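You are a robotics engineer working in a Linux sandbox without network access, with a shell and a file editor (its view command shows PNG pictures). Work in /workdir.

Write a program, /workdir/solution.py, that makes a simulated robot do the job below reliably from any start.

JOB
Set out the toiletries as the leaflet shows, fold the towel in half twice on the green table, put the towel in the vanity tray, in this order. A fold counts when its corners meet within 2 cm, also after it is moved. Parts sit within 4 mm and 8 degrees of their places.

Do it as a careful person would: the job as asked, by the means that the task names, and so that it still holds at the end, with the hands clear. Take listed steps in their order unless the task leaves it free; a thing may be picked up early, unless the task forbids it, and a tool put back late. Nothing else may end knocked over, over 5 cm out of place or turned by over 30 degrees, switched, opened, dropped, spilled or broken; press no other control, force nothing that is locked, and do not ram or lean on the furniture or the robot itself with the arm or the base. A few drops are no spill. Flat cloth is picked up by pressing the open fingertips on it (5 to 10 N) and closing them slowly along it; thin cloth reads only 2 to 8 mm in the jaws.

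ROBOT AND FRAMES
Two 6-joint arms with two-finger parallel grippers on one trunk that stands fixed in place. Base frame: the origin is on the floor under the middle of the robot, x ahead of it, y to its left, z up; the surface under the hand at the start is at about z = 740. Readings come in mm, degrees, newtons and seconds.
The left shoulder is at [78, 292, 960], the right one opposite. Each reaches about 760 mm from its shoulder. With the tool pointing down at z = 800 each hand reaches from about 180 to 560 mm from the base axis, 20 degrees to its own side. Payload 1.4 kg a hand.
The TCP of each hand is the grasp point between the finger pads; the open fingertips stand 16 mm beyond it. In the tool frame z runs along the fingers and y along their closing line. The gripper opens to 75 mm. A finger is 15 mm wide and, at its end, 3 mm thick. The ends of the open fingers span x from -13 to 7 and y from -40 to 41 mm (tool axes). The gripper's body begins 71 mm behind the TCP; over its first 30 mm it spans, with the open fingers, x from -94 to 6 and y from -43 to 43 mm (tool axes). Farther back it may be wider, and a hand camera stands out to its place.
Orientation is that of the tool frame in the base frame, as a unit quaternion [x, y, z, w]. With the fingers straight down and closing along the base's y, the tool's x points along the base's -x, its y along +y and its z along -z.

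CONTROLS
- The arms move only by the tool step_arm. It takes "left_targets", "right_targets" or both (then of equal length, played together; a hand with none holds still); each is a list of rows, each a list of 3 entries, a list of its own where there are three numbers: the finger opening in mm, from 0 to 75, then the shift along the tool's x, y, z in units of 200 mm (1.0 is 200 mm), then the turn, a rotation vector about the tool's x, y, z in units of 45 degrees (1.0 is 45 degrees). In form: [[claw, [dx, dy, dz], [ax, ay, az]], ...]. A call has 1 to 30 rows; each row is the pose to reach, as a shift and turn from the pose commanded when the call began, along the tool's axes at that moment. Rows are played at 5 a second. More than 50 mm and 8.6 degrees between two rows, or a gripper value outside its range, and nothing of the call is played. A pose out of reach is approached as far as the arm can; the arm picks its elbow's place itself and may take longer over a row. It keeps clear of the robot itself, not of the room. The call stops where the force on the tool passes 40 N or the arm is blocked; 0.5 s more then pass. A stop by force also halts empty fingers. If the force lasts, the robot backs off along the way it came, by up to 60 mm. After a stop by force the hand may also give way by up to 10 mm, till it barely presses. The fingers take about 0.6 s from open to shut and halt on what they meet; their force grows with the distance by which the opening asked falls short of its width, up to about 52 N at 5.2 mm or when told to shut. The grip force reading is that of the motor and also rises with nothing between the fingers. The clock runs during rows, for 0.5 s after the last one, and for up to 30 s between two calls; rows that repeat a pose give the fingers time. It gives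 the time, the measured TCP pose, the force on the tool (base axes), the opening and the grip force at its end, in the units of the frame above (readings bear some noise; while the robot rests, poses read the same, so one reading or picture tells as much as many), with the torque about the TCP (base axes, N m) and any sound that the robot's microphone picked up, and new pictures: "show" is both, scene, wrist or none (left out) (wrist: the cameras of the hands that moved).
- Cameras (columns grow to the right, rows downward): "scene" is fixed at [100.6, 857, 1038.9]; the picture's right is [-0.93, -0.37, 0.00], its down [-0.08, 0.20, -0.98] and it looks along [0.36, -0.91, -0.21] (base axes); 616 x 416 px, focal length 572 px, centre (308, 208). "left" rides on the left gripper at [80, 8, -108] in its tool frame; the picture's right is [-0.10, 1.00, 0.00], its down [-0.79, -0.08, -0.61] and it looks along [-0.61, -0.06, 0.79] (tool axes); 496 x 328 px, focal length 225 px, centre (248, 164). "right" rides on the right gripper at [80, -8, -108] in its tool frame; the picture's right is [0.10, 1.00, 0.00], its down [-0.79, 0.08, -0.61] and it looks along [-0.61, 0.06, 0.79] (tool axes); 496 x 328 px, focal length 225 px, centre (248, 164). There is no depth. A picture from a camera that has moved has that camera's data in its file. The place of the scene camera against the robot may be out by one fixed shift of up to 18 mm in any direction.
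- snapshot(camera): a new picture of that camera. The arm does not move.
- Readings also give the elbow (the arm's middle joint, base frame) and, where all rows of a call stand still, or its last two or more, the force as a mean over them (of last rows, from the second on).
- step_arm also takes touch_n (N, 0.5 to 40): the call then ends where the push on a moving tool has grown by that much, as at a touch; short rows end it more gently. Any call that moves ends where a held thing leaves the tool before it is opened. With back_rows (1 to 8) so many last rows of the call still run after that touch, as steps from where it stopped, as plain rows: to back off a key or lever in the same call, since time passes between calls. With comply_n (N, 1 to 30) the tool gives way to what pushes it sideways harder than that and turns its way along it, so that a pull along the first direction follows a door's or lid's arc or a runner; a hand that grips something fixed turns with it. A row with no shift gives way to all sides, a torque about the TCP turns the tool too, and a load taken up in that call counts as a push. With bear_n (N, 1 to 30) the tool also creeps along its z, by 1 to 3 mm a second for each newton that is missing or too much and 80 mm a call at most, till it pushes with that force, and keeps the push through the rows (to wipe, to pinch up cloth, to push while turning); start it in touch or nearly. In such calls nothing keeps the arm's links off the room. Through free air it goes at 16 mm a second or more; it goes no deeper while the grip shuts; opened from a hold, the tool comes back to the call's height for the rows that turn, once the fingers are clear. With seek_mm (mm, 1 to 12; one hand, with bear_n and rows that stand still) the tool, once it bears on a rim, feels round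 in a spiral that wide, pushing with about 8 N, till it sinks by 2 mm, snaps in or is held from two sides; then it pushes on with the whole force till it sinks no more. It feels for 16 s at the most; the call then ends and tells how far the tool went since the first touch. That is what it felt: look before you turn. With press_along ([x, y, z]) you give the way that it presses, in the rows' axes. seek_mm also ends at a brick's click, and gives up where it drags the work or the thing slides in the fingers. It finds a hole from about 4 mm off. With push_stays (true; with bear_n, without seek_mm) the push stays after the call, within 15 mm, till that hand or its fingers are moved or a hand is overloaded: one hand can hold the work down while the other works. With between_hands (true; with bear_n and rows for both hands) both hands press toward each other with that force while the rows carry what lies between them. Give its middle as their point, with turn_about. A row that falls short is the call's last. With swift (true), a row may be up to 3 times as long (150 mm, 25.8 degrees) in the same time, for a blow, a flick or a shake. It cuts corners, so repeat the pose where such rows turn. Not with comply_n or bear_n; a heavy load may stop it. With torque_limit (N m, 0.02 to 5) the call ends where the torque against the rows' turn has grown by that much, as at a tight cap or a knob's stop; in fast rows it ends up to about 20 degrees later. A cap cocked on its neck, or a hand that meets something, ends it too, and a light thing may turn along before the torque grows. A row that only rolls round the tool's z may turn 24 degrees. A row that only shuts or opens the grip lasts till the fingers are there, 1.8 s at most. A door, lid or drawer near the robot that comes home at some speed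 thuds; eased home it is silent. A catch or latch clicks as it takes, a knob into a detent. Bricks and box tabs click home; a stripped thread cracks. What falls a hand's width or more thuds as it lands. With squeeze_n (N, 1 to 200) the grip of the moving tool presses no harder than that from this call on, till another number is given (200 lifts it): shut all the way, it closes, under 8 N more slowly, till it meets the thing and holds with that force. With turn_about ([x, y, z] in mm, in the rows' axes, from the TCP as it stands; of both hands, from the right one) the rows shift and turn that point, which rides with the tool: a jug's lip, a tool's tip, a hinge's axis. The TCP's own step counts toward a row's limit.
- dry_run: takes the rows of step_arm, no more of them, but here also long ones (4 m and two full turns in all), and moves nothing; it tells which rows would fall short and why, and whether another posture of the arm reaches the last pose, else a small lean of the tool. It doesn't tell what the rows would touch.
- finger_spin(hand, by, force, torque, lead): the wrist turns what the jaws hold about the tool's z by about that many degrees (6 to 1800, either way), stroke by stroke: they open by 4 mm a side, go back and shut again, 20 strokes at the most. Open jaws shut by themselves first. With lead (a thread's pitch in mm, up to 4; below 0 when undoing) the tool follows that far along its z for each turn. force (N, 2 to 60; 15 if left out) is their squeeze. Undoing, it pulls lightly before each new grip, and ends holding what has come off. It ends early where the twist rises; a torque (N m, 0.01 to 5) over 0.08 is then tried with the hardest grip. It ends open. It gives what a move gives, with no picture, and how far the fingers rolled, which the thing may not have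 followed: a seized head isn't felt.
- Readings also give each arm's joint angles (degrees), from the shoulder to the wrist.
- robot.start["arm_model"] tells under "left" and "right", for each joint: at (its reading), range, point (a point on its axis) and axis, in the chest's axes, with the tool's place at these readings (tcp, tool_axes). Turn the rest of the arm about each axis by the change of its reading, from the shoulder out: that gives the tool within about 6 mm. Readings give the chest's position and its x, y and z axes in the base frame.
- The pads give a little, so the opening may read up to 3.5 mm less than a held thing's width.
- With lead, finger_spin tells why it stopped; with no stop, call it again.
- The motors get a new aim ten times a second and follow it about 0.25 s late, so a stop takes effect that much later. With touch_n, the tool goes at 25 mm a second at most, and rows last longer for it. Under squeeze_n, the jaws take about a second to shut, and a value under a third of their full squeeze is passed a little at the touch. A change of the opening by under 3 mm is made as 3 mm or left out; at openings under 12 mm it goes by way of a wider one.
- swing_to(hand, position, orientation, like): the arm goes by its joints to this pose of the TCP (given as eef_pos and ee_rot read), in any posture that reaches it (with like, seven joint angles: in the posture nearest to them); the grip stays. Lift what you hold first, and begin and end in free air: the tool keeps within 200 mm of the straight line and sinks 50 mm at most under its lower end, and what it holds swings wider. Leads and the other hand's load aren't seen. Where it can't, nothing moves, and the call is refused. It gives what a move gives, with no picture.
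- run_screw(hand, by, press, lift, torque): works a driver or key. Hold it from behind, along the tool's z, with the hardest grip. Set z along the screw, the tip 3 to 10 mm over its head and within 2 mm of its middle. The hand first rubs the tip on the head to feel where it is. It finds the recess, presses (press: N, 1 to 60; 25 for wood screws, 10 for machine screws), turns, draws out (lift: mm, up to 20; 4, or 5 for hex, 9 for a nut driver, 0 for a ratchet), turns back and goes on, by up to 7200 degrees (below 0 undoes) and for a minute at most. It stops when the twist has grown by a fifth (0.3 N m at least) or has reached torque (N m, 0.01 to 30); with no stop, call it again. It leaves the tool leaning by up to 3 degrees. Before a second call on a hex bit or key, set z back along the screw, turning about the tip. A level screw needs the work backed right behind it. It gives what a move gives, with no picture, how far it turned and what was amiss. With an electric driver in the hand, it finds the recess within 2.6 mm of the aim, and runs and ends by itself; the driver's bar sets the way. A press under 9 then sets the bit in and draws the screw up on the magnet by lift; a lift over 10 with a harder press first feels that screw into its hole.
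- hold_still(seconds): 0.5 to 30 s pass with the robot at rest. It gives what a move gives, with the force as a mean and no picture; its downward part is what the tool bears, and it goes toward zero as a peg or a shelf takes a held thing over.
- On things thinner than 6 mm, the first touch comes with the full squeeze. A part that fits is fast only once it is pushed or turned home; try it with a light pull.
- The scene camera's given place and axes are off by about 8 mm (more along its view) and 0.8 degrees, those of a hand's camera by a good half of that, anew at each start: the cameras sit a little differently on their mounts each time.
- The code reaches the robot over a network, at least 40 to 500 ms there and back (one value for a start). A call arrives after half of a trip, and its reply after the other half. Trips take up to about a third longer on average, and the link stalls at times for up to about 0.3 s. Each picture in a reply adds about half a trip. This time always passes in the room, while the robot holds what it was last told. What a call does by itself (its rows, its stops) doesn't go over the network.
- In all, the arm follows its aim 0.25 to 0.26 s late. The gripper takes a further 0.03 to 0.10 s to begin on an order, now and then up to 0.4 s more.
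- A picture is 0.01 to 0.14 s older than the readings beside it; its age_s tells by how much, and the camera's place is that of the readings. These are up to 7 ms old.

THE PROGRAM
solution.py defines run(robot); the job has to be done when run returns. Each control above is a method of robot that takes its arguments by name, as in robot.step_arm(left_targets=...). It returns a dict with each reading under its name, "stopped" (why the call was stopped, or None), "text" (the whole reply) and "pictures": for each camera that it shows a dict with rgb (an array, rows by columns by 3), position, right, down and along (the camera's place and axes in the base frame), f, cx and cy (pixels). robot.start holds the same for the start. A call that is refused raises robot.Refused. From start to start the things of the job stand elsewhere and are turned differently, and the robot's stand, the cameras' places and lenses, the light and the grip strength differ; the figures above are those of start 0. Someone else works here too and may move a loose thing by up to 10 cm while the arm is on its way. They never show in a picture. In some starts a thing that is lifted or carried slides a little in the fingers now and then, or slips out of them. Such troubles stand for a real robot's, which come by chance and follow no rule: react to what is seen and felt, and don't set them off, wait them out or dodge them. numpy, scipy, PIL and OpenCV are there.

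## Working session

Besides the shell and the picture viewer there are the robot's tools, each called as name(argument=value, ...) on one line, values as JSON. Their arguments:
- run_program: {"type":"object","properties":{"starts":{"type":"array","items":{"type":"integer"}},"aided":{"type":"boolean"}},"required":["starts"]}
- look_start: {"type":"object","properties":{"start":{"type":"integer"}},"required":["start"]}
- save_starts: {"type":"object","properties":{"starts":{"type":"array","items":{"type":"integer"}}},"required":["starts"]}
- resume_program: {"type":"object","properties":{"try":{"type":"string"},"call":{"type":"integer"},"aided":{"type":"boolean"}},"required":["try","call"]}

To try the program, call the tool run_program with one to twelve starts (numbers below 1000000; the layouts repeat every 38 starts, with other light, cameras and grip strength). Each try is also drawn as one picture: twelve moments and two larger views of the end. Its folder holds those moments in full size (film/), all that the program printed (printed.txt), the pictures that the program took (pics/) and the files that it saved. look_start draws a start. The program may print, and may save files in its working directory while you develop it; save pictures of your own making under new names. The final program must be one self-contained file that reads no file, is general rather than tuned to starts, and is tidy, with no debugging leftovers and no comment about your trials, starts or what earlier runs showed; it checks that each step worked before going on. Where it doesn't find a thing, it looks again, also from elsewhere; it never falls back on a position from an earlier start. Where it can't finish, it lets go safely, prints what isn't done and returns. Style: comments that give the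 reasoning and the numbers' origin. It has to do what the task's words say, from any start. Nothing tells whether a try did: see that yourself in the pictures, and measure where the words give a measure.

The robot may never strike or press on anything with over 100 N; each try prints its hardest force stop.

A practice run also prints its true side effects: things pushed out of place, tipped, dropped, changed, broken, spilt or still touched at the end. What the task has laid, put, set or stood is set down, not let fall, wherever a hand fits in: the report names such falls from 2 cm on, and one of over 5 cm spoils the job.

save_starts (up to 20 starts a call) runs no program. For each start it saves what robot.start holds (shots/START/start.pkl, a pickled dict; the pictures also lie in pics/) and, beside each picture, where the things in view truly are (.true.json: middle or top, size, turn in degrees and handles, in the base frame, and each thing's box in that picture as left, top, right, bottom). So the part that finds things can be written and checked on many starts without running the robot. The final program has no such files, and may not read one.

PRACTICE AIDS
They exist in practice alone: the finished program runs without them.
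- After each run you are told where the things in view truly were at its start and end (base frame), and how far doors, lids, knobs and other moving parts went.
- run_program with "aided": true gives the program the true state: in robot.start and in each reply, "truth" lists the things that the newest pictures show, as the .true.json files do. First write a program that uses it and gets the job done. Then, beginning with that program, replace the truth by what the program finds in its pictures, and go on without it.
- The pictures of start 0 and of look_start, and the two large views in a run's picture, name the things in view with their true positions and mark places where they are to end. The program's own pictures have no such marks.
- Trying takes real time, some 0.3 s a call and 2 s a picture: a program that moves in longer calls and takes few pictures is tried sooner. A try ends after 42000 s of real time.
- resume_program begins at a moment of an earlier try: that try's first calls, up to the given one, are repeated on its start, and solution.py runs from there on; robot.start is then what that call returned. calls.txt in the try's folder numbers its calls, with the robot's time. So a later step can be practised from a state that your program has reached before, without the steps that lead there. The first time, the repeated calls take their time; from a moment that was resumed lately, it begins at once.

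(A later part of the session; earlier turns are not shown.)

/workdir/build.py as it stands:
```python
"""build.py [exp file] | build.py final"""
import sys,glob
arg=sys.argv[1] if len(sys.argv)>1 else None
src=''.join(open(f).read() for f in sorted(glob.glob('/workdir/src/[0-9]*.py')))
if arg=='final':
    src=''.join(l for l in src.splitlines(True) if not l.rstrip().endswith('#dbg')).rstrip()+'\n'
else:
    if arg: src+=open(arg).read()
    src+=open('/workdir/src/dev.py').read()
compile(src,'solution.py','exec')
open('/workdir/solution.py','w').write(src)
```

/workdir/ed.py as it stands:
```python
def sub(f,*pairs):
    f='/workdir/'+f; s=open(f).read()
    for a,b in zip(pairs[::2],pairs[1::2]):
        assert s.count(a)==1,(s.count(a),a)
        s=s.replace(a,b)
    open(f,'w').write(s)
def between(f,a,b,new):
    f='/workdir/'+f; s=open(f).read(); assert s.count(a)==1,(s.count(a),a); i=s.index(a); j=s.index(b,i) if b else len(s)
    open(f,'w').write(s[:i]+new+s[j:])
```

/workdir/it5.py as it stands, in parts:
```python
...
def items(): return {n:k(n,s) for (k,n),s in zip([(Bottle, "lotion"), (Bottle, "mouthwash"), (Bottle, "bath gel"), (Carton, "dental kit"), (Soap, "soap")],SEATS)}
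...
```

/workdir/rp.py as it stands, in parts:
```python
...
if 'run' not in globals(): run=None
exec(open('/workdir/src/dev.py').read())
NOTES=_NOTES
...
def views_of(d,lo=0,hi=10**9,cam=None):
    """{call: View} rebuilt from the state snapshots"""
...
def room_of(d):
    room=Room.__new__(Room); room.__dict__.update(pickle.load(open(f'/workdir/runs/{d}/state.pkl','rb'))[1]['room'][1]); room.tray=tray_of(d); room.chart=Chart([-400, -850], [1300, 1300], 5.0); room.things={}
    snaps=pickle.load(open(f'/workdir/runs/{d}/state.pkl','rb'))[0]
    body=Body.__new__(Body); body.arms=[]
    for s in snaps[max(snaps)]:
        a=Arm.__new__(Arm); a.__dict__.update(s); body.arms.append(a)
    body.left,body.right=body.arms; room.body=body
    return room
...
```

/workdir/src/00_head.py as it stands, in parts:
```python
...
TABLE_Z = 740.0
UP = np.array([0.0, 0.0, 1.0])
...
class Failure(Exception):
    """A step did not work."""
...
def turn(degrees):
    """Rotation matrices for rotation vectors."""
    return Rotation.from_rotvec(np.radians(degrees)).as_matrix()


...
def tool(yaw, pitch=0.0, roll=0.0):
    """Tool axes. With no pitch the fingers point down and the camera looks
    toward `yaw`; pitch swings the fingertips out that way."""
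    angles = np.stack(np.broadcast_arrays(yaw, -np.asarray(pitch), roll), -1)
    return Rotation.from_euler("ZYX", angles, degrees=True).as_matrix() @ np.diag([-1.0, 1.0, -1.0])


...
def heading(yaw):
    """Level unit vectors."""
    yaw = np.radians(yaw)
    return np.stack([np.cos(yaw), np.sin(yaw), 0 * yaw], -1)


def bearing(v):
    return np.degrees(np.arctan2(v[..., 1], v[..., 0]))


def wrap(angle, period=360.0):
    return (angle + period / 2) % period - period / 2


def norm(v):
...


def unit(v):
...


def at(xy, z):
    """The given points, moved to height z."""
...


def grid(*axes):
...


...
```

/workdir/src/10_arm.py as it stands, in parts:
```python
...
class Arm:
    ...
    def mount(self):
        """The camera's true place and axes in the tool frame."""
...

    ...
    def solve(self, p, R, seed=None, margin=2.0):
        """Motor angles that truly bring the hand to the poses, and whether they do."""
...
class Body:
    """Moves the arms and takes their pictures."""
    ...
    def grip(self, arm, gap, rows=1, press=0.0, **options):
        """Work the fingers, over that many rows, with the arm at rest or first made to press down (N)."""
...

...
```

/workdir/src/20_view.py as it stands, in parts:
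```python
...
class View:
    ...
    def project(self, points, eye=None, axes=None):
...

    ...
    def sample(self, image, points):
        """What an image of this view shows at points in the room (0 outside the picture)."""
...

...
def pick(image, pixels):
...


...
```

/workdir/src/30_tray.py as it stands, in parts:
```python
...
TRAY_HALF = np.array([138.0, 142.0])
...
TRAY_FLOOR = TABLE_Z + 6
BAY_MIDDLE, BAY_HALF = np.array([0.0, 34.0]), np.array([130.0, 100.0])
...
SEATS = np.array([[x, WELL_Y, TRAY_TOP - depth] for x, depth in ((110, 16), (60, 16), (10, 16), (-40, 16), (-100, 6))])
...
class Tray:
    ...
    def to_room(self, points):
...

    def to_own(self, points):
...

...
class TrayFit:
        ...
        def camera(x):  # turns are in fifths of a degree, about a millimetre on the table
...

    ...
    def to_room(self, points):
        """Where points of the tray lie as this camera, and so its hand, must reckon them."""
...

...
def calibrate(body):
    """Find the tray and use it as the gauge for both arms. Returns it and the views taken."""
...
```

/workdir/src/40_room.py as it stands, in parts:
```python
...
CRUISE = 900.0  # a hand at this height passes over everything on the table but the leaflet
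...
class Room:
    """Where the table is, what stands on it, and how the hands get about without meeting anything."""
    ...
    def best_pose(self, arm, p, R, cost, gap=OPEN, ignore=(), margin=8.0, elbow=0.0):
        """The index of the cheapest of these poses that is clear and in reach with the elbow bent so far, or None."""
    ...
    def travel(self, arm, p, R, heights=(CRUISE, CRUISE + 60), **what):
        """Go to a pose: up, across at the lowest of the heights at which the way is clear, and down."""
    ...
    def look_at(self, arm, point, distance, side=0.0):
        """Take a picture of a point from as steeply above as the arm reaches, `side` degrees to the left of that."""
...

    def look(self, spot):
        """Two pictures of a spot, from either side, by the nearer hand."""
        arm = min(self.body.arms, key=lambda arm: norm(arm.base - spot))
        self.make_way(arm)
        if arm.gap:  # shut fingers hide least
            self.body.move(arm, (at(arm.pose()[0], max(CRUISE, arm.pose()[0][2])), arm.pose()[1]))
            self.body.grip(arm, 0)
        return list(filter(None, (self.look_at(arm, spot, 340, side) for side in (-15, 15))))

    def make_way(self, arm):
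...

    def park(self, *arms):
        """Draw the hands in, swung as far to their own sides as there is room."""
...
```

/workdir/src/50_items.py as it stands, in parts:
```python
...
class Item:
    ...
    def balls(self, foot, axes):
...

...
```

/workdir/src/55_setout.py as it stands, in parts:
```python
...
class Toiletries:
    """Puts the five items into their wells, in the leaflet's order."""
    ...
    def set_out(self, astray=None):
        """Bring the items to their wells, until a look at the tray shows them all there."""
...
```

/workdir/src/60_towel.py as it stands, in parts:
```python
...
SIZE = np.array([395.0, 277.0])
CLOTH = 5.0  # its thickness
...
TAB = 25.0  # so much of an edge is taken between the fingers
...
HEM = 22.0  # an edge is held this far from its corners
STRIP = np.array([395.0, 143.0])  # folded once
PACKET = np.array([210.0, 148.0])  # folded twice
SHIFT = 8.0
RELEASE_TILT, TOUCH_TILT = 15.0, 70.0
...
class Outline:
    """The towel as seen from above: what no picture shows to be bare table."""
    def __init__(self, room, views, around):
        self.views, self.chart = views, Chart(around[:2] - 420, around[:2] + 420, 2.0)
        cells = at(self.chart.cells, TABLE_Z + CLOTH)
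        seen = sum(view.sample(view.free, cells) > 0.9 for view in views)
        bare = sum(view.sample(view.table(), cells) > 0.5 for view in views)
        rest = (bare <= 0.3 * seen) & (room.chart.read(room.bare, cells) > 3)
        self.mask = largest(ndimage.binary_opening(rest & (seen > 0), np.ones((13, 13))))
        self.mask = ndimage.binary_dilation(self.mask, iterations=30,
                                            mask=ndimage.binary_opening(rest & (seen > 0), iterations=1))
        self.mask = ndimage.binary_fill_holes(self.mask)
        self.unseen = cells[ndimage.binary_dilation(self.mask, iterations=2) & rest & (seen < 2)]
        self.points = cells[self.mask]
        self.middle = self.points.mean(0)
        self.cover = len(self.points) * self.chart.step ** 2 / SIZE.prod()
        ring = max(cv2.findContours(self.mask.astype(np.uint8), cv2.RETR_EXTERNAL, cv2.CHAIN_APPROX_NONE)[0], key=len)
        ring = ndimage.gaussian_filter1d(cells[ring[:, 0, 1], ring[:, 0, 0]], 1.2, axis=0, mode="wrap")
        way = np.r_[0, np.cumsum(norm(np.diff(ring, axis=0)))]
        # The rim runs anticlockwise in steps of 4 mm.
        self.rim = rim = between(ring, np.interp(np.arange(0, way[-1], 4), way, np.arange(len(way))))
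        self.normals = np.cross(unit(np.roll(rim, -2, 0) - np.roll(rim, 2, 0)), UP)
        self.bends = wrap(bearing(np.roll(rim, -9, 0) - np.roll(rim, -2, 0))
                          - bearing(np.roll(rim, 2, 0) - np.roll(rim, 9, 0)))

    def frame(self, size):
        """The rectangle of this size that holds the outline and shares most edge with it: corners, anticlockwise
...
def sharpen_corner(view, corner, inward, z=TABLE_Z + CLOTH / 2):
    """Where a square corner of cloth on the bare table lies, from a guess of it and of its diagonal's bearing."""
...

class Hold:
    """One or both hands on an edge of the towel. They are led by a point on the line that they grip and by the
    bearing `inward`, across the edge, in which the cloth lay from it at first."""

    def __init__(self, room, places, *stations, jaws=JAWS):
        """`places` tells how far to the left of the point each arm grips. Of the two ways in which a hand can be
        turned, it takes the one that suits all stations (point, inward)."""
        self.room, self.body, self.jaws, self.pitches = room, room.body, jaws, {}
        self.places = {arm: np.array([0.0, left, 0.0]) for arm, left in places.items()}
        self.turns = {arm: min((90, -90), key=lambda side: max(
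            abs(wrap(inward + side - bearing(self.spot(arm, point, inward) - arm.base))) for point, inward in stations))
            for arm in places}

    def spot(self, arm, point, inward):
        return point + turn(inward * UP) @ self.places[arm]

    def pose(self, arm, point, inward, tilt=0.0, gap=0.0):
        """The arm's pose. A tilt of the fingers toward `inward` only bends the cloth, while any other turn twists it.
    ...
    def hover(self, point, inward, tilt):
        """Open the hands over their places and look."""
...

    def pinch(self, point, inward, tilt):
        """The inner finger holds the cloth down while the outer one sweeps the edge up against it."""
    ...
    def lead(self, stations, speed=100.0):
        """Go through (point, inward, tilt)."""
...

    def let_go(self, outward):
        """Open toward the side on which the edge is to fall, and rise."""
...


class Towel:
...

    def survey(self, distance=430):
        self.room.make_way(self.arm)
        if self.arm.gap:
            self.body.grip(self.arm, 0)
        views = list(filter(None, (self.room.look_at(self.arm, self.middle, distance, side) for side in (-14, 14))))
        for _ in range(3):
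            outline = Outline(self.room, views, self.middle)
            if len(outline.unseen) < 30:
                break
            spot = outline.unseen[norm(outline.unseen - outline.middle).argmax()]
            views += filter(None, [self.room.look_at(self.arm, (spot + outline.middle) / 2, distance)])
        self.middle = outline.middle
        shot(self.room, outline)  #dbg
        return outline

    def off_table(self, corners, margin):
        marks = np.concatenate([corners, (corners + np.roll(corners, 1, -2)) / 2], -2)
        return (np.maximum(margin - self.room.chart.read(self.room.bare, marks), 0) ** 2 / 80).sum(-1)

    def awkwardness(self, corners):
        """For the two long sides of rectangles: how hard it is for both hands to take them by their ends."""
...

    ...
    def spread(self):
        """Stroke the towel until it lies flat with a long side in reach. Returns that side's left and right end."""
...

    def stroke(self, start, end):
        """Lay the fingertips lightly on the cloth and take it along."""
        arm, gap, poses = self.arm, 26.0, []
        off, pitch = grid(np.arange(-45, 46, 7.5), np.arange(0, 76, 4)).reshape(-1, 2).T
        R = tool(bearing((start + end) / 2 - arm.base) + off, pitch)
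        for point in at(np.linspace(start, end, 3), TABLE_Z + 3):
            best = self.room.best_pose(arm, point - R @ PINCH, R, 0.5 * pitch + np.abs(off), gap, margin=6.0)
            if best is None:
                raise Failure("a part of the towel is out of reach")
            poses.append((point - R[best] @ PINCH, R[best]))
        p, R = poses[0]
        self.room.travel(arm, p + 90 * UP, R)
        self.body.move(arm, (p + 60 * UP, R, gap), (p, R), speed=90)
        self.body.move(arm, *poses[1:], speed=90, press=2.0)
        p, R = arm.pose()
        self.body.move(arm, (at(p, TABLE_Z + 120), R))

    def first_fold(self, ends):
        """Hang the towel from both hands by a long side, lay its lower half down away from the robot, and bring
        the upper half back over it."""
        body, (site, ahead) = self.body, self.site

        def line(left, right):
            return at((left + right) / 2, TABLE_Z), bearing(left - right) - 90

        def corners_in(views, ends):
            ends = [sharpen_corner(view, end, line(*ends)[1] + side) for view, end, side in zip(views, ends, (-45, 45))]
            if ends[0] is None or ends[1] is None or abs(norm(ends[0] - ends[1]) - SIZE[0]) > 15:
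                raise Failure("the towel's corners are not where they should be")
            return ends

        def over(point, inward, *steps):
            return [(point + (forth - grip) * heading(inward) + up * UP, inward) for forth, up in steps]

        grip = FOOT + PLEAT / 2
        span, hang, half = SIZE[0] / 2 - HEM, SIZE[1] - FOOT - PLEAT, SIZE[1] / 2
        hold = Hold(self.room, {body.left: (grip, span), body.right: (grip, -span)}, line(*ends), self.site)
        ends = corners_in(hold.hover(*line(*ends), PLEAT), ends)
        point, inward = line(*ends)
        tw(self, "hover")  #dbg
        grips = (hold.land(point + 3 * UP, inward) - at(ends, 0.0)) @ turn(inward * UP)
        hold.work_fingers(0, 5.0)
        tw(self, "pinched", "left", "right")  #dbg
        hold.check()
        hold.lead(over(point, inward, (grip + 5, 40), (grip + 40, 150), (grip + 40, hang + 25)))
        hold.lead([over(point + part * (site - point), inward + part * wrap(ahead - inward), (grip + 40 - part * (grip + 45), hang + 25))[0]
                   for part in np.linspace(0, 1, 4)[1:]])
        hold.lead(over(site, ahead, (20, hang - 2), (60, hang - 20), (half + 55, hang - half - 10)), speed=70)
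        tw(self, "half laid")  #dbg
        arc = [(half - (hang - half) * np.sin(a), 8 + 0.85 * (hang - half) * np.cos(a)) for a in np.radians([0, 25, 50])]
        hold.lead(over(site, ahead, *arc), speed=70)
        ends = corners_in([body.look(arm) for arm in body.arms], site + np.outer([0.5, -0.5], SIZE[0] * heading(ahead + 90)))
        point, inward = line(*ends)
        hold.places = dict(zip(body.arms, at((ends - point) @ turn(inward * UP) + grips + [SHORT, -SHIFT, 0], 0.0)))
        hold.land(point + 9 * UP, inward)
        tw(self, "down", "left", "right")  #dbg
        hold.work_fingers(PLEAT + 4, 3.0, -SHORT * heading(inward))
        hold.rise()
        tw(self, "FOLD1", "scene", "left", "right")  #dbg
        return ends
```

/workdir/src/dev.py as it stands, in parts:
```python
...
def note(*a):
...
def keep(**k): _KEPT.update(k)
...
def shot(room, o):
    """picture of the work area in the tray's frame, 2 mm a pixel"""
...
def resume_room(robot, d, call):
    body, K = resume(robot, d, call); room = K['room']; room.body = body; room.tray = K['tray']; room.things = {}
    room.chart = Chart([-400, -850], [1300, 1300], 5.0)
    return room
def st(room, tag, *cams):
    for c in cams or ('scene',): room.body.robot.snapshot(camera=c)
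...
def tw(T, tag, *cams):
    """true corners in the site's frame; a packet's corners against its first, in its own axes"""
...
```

```bash
cd /workdir && python3 - <<'E'
from ed import *
F='src/60_towel.py'
sub(F,'''        self.room, self.body, self.jaws, self.pitches = room, room.body, jaws, {}
        self.places = {arm: np.array([0.0, left, 0.0]) for arm, left in places.items()}
''','''        self.room, self.body, self.places, self.jaws, self.pitches = room, room.body, places, jaws, {}
''','''        return point + turn(inward * UP) @ self.places[arm]
''','''        return point + self.places[arm] * heading(inward + 90)
''','''        self.unseen = cells[ndimage.binary_dilation(self.mask, iterations=2) & rest & (seen < 2)]
''','','''class Hold:
''','''def over(point, inward, *steps):
    """Stations for a hold, from steps (forth, up, tilt) that count from a point."""
    return [(point + forth * heading(inward) + up * UP, inward, tilt) for forth, up, tilt in steps]


class Hold:
''')
between(F,'    def survey(','    def off_table','''    def survey(self, distance=430):
        """Take pictures until each part of the towel's surroundings shows in two of them."""
        self.room.make_way(self.arm)
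        if self.arm.gap:
            self.body.grip(self.arm, 0)
        views = [self.room.look_at(self.arm, self.middle, distance) or self.body.look(self.arm)]
        while True:
            outline = Outline(self.room, views, self.middle)
            spots = (outline.rim + 25 * outline.normals)[::8]
            lack = np.maximum(2 - sum(view.sample(view.free, spots) > 0.9 for view in views), 0)
            if len(views) > 5 or (lack.max() < 2 and lack.mean() < 0.2):
                break
            views.append(self.room.look_over(views[0], spots, lack ** 2))
        self.middle = outline.middle
        shot(self.room, outline)  #dbg
        return outline

''')
between(F,'    def first_fold(','','''    def first_fold(self, ends):
        """Hang the towel from both hands by a long side, lay its lower half down away from the robot, and bring
        the upper half back over it."""
        body, (site, ahead) = self.body, self.site

        def line(left, right):
            inward = bearing(left - right) - 90
            return at((left + right) / 2, TABLE_Z) + TAB * heading(inward), inward

        def aim(views, ends, shift=0.0):
            ends = [sharpen_corner(view, end, line(*ends)[1] + side) for view, end, side in zip(views, ends, (-45, 45))]
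            if ends[0] is None or ends[1] is None or abs(norm(ends[0] - ends[1]) - SIZE[0]) > 15:
                raise Failure("the towel's corners are not where they should be")
            span = norm(ends[0] - ends[1]) / 2 - HEM
            hold.places = {body.left: shift + span, body.right: shift - span}
            return line(*ends)

        span, hang, half = SIZE[0] / 2 - HEM, SIZE[1] - TAB, SIZE[1] / 2
        hold = Hold(self.room, {body.left: span, body.right: -span}, line(*ends), self.site)
        point, inward = aim(hold.hover(*line(*ends), 15), ends)
        tw(self, "hover")  #dbg
        hold.pinch(point, inward, 15)
        tw(self, "pinched", "left", "right")  #dbg
        hold.lead(over(point, inward, (5, 40, 15), (40, 150, 15), (40, hang + 25, 15)))
        hold.lead([(point + part * (site - 25 * heading(ahead) - point) + (hang + 25) * UP, inward + part * wrap(ahead - inward), 15)
                   for part in np.linspace(0, 1, 4)[1:]])
        tw(self, "hanging", "scene")  #dbg
        hold.lead(over(site, ahead, (0, hang - 2, 15), (35, hang - 20, 15), (half + 25, hang - half - 10, 15)), speed=70)
        arc = [(half - (half - TAB) * np.sin(a), 8 + 0.85 * (half - TAB) * np.cos(a), RELEASE_TILT) for a in np.radians([0, 25, 50])]
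        hold.lead(over(site, ahead, *arc), speed=70)
        lower = site + np.outer([0.5, -0.5], SIZE[0] * heading(ahead + 90))
        point, inward = aim([body.look(arm) for arm in body.arms], lower, SHIFT)
        tw(self, "coming back", "scene")  #dbg
        hold.lead(over(point, inward, (8, 35, RELEASE_TILT), (0, 10, RELEASE_TILT)), speed=40)
        tw(self, "down", "left", "right")  #dbg
        hold.let_go(inward + 180)
        tw(self, "FOLD1", "scene", "left", "right")  #dbg
        self.middle = point + (half / 2 - TAB) * heading(inward)

    def peer(self, corner, inward):
        """A close picture of a corner from outside, in which the edges of all its layers show."""
        off, pitch = grid(np.arange(-40, 41, 10), np.arange(-10, 41, 5)).reshape(-1, 2).T
        R = tool(inward + off, pitch)
        p = corner - R @ (self.arm.mount()[0] + 200 * np.array([-0.29, 0.0, 0.96]))
        best = self.room.best_pose(self.arm, p, R, 0.5 * np.abs(off) + np.abs(pitch - 25), 0.0)
        if best is None:
            return self.room.look_at(self.arm, corner, 250)
        self.room.travel(self.arm, p[best], R[best], (TABLE_Z + 90, CRUISE))
        return self.body.look(self.arm)

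    def second_fold(self):
        """Turn the strip's right end over onto its left end."""
        sides = self.survey().frame(STRIP).reshape(2, 2, 3)
        left, right = at(sides[self.awkwardness(sides.reshape(4, 3)).argmin()], TABLE_Z)
        inward = bearing(left - right)
        self.peer(left, inward - 135), self.peer(right, inward - 45)
        tw(self, "strip")  #dbg
        hold = Hold(self.room, {self.arm: -66.0}, (right, inward), (left, inward))
        right = sharpen_corner(hold.hover(right + 30 * heading(inward), inward, 15)[0], right, inward - 45)
        if right is None:
            raise Failure("the towel's corners are not where they should be")
        middle, radius = at(right, TABLE_Z) + SIZE[0] / 2 * heading(inward), SIZE[0] / 2 - 30
        hold.pinch(middle - radius * heading(inward), inward, 15)
        tw(self, "pinched", "left")  #dbg
        arc = [(-7 - (radius - 7) * np.cos(a), 7 * a + 0.8 * radius * np.sin(a), np.interp(a, [0.3, 2], [15, 0]))
               for a in np.radians(np.arange(20, 161, 20))]
        hold.lead(over(middle, inward, *arc), speed=70)
        corner = turn(inward * UP) @ [SIZE[0] / 2, -STRIP[1], 0]
        seen = sharpen_corner(self.body.look(self.arm), middle + corner, inward + 135)
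        tw(self, "over")  #dbg
        if seen is not None:
            note("  far corner off", (seen - middle - corner) @ turn(inward * UP))  #dbg
            middle = middle + (seen - middle - corner) @ heading(inward) * heading(inward)
        hold.lead(over(middle, inward, (radius, 40, 0), (radius, 22, 0)), speed=40)
        tw(self, "down", "left")  #dbg
        hold.let_go(inward)
        tw(self, "FOLD2", "left", "scene")  #dbg
        self.body.grip(self.arm, 0)
        self.peer(left, inward - 135)
        self.middle = middle + SIZE[0] / 4 * heading(inward)
        return inward

    def spine(self, inward):
        """The middle of the packet's closed end, and the bearing from there, near the one given."""
        outline = self.survey(330)
        corners = outline.frame(PACKET)
        inward += wrap(bearing(corners[1] - corners[0]) - inward, 180)
        own = (outline.rim - corners.mean(0)) @ turn(inward * UP)
        note("packet", own.min(0), own.max(0))  #dbg
        return at(corners.mean(0), TABLE_Z) + own[np.abs(own[:, 1]) < 15, 0].min() * heading(inward), inward

    def stow(self, inward):
        """Hang the packet from its closed end, which keeps its layers together, and lay it out along the bay."""
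        room, tray = self.room, self.room.tray
        bay = tray.to_room(at(BAY_MIDDLE, TRAY_FLOOR))
        arm = min(self.body.arms, key=lambda arm: norm(arm.base - bay))
        spine, inward = self.spine(inward)
        spare = tray.to_own(spine)[1] - TRAY_HALF[1] - 100
        if norm((spine - arm.base)[:2]) > 520 and spare > 40:
            start = spine + 50 * heading(inward)
            self.stroke(start, start - min(spare, 220) * tray.axes[:, 1], 3 * CLOTH)
            self.middle = self.middle - min(spare, 220) * tray.axes[:, 1]
            spine, inward = self.spine(inward)
            tw(self, "DRAGGED")  #dbg
        room.make_way(arm)
        point = spine + 36 * heading(inward)
        hold = Hold(room, {arm: 0.0}, (point, inward), (bay, tray.yaw), jaws=60.0)
        hold.hover(point, inward, 20)
        hold.pinch(point, inward, 20)
        tw(self, "pinched", arm.name)  #dbg
        hold.lead(over(point, inward, (5, 50, 20), (50, 130, 20), (130, 200, 20), (140, 235, 20)), speed=80)
        start, end = point + 140 * heading(inward) + 235 * UP, bay + 110 * heading(tray.yaw) + 235 * UP
        hold.lead([(start + part * (end - start), inward + part * wrap(tray.yaw - inward), 20 + part * (TOUCH_TILT - 20))
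                   for part in np.linspace(0, 1, 5)[1:]], speed=80)
        tw(self, "hanging", "scene", arm.name)  #dbg
        hold.lead(over(bay, tray.yaw, (110, 200, TOUCH_TILT), (45, 135, TOUCH_TILT)), speed=60)
        tw(self, "touched", "scene")  #dbg
        hold.lead(over(bay, tray.yaw, (-25, 65, min(TOUCH_TILT, 50)), (-80, 12, 25)), speed=60)
        tw(self, "laid", "scene", arm.name)  #dbg
        hold.let_go(tray.yaw + 180)
        tw(self, "STOWED", "scene", arm.name)  #dbg
''')
sub(F,'def stroke(self, start, end):','def stroke(self, start, end, height=3.0):','np.linspace(start, end, 3), TABLE_Z + 3)','np.linspace(start, end, 3), TABLE_Z + height)')
sub('src/40_room.py','''    def look(self, spot):
''','''    def look_over(self, view, spots, needs):
        """Take another picture like this one, from the posture that shows the most needed of these spots steeply."""
        arm = view.arm
        q = grid(np.arange(-100, 71, 14), [-25, -5, 15, 35], [45, 65, 85, 105], [50, 66, 82], [65, 90, 115],
                 np.arange(-105, 106, 35)).reshape(-1, 6).astype(float)
        p, R = arm.pose(q)
        eye, axes = arm.camera(p, R)
        shown = pick(ndimage.binary_erosion(view.free, iterations=8), view.project(spots, eye[:, None], axes)) > 0.9
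        worth = (shown * unit(eye[:, None] - spots)[..., 2] / np.maximum(norm(eye[:, None] - spots), 300) ** 0.5) @ needs
        best = self.best_pose(arm, p, R, -worth * (p[:, 2] > TABLE_Z + 100) * (norm(eye - view.eye) > 100), arm.gap, margin=15.0)
        self.travel(arm, p[best], R[best])
        return self.body.look(arm)

    def look(self, spot):
''')
sub('src/dev.py',"room.things = {}\n    room.chart","""room.things = {}
    for (kind, name), seat in zip([(Bottle, "lotion"), (Bottle, "mouthwash"), (Bottle, "bath gel"), (Carton, "dental kit"), (Soap, "soap")], SEATS):
        room.things[name] = kind(name, seat).balls(room.tray.to_room(seat), room.tray.axes)
    room.chart""")
E
cat > pl4.py <<'E'
from rp import *
import time
for d in ['024_start1','024_start17','024_start20','024_start2','023_start4','024_start34']:
    room=room_of(d); T=Towel(room); tray=room.tray
    for (kind, name), seat in zip([(Bottle, "lotion"), (Bottle, "mouthwash"), (Bottle, "bath gel"), (Carton, "dental kit"), (Soap, "soap")], SEATS):
        room.things[name] = kind(name, seat).balls(room.tray.to_room(seat), room.tray.axes)
    bay = tray.to_room(at(BAY_MIDDLE, TRAY_FLOOR)); arm = min(room.body.arms, key=lambda arm: norm(arm.base - bay))
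    inward=T.site[1]+90; spine=T.site[0]+72*heading(T.site[1])-10*heading(inward)
    spare = tray.to_own(spine)[1] - TRAY_HALF[1] - 100
    r0=norm((spine - arm.base)[:2])
    if r0>520 and spare>40: spine=spine-min(spare,220)*tray.axes[:,1]
    point=spine+36*heading(inward)
    hold = Hold(room, {arm: 0.0}, (point, inward), (bay, tray.yaw), jaws=60.0)
    print(d,arm.name,hold.turns[arm],round(r0),round(norm((spine - arm.base)[:2])))
    st=[(point,inward,20,60)]+over(point, inward, (5, 50, 20), (50, 130, 20), (140, 235, 20))+over(bay, tray.yaw, (110, 200, 70), (45, 135, 70),(-25,65,50),(-80,12,25))
    for s in st:
        try:
            p,R=hold.pose(arm,*s); print('   ',np.array(hold.info),arm.solve(p,R)[0].round())
        except Failure: print('    fail')
E
python3 pl4.py
```

```text
024_start1 right -90 709 594
    [ 0 35  0] [ 48.  66.  61.  13. 108.  55.]
    [ 0 10 24] [37. 65. 60. 13. 68. 56.]
    [ 0 10 24] [41. 74. 24. 39. 70. 58.]
    [ 0 20 48] [46. 68. 32.  9. 74. 77.]
    [0 0 0] [ 19.  48.  80. -19. 108.  98.]
    [0 0 0] [ 21.  45. 103. -40. 111.  99.]
    [0 0 0] [ 23.  40. 110. -20. 108. 106.]
    [0 0 0] [ 23.  43.  99.  11. 100. 112.]
024_start17 right 90 662 531
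    [-8  0  0] [  66.   57.   75.   28.   80. -111.]
    [  0 -20   0] [  73.   49.   86.   17.  101. -113.]
    [  0 -15   0] [  73.   53.   56.   44.   96. -112.]
    [ 0  0 32] [  69.   51.   49.   27.   69. -109.]
    [0 0 0] [ 47.  29. 110. -24. 133. -71.]
    [0 0 0] [ 54.  32. 124. -37. 139. -66.]
    [0 0 0] [ 59.  31. 123.  -8. 131. -44.]
    [0 0 0] [ 58.  34. 116.  13. 111. -36.]
024_start20 right -90 644 471
    [0 0 0] [38. 57. 74. 33. 74. 44.]
    [0 0 0] [38. 53. 70. 41. 74. 45.]
    [0 0 0] [42. 60. 39. 64. 75. 48.]
    [ 0  5 24] [45. 53. 40. 46. 66. 60.]
    [0 0 0] [  1.  25. 120. -36.  90.  90.]
    [0 0 0] [  2.  27. 139. -58.  90.  90.]
    [0 0 0] [  2.  22. 146. -40.  90.  91.]
    [0 0 0] [  2.  23. 137.  -7.  89.  92.]
024_start2 right -90 602 452
    [0 0 0] [47. 50. 89. 21. 78. 59.]
    [0 0 0] [48. 45. 85. 30. 78. 60.]
    [0 0 0] [50. 49. 59. 51. 79. 62.]
    [ 0  5 16] [54. 59. 24. 60. 79. 69.]
    [0 0 0] [ 21.  10. 140. -42. 109.  98.]
    [0 0 0] [ 26.  17. 158. -66. 114. 100.]
    [0 0 0] [ 31.  12. 162. -42. 112. 111.]
    [  0 -10   0] [ 22.  14. 158. -22.  89. 110.]
023_start4 right -90 647 501
    [0 5 0] [34. 61. 66. 34. 78. 44.]
    [0 5 0] [35. 57. 62. 42. 78. 44.]
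    [0 0 8] [36. 65. 32. 62. 69. 46.]
    [ 0  5 32] [39. 56. 39. 38. 60. 61.]
    [0 0 0] [  8.  34. 104. -30.  97.  95.]
    [0 0 0] [  9.  34. 125. -51.  98.  95.]
    [0 0 0] [ 10.  30. 131. -33.  98.  98.]
    [0 0 0] [ 10.  32. 122.  -1.  94. 101.]
024_start34 left -90 198 198
    [  0 -15   0] [-37.  36. 124.  39. 108.   8.]
    [0 0 0] [-36.  12. 138.  33. 109.   4.]
    [0 0 0] [-46.   0. 129.  50. 109.  -7.]
    [0 0 0] [-65.  -1. 106.  68. 107. -27.]
    [0 0 0] [ 13.  41.  88.  -4. 142. -62.]
    [0 0 0] [ 20.  43. 100. -12. 148. -54.]
    [0 0 0] [ 24.  45.  96.  18. 135. -30.]
    [0 0 0] [ 23.  48.  89.  34. 113. -24.]
```

```bash
cd /workdir && python3 - <<'E'
from ed import *
F='src/60_towel.py'
sub(F,'(5, 50, 20), (50, 130, 20), (130, 200, 20), (140, 235, 20))','(5, 50, 20), (35, 130, 20), (50, 235, 20))','point + 140 * heading(inward) + 235 * UP','point + 50 * heading(inward) + 235 * UP')
E
cat > exp/e20.py <<'E'
def run(robot):
    global RELEASE_TILT, TOUCH_TILT
    h = int(robot.start['pictures']['left']['rgb'].astype(int).sum())
    RELEASE_TILT, TOUCH_TILT = (0., 30.)[h % 2], (45., 75.)[h // 2 % 2]; note('VARIANT', RELEASE_TILT, TOUCH_TILT)
    body = Body(robot); keep(body=body)
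    tray, views = calibrate(body)
    room = Room(body, tray, views); keep(tray=tray, room=room)
    X = Toiletries(room, views)
    X.set_out(); note('SETOUT')
    T = Towel(room); keep(towel=T)
    ends = T.spread(); note('SPREAD', ends)
    T.first_fold(ends)
    T.stow(T.second_fold())
    room.park(*body.arms)
E
python3 build.py exp/e20.py && cat > t2.py <<'E'
from rp import *
import time
d='024_start17'; room=room_of(d); V=views_of(d,640,665,'left'); v=V[max(V)]; v.arm=room.body.left
o=Outline(room,[v],np.array([330,316,740.])); spots=(o.rim+25*o.normals)[::8]
lack=np.maximum(2-sum(view.sample(view.free,spots)>0.9 for view in [v]),0); print(lack)
room.travel=lambda arm,p,R: print(p,arm.solve(p,R)); room.body.look=lambda a:None
t=time.time(); room.look_over(v,spots,lack**2); print(time.time()-t)
E
python3 t2.py
```

```text
[2 2 2 2 2 2 1 1 1 1 1 1 1 1 1 1 1 1 1 1 1 1 1 1 1 1 1 2 2 2 2 2 2 2]
[248.61 259.88 935.75] (array([ 12.,  15., 105.,  82.,  90.,  -0.]), np.True_)
0.10379147529602051
```

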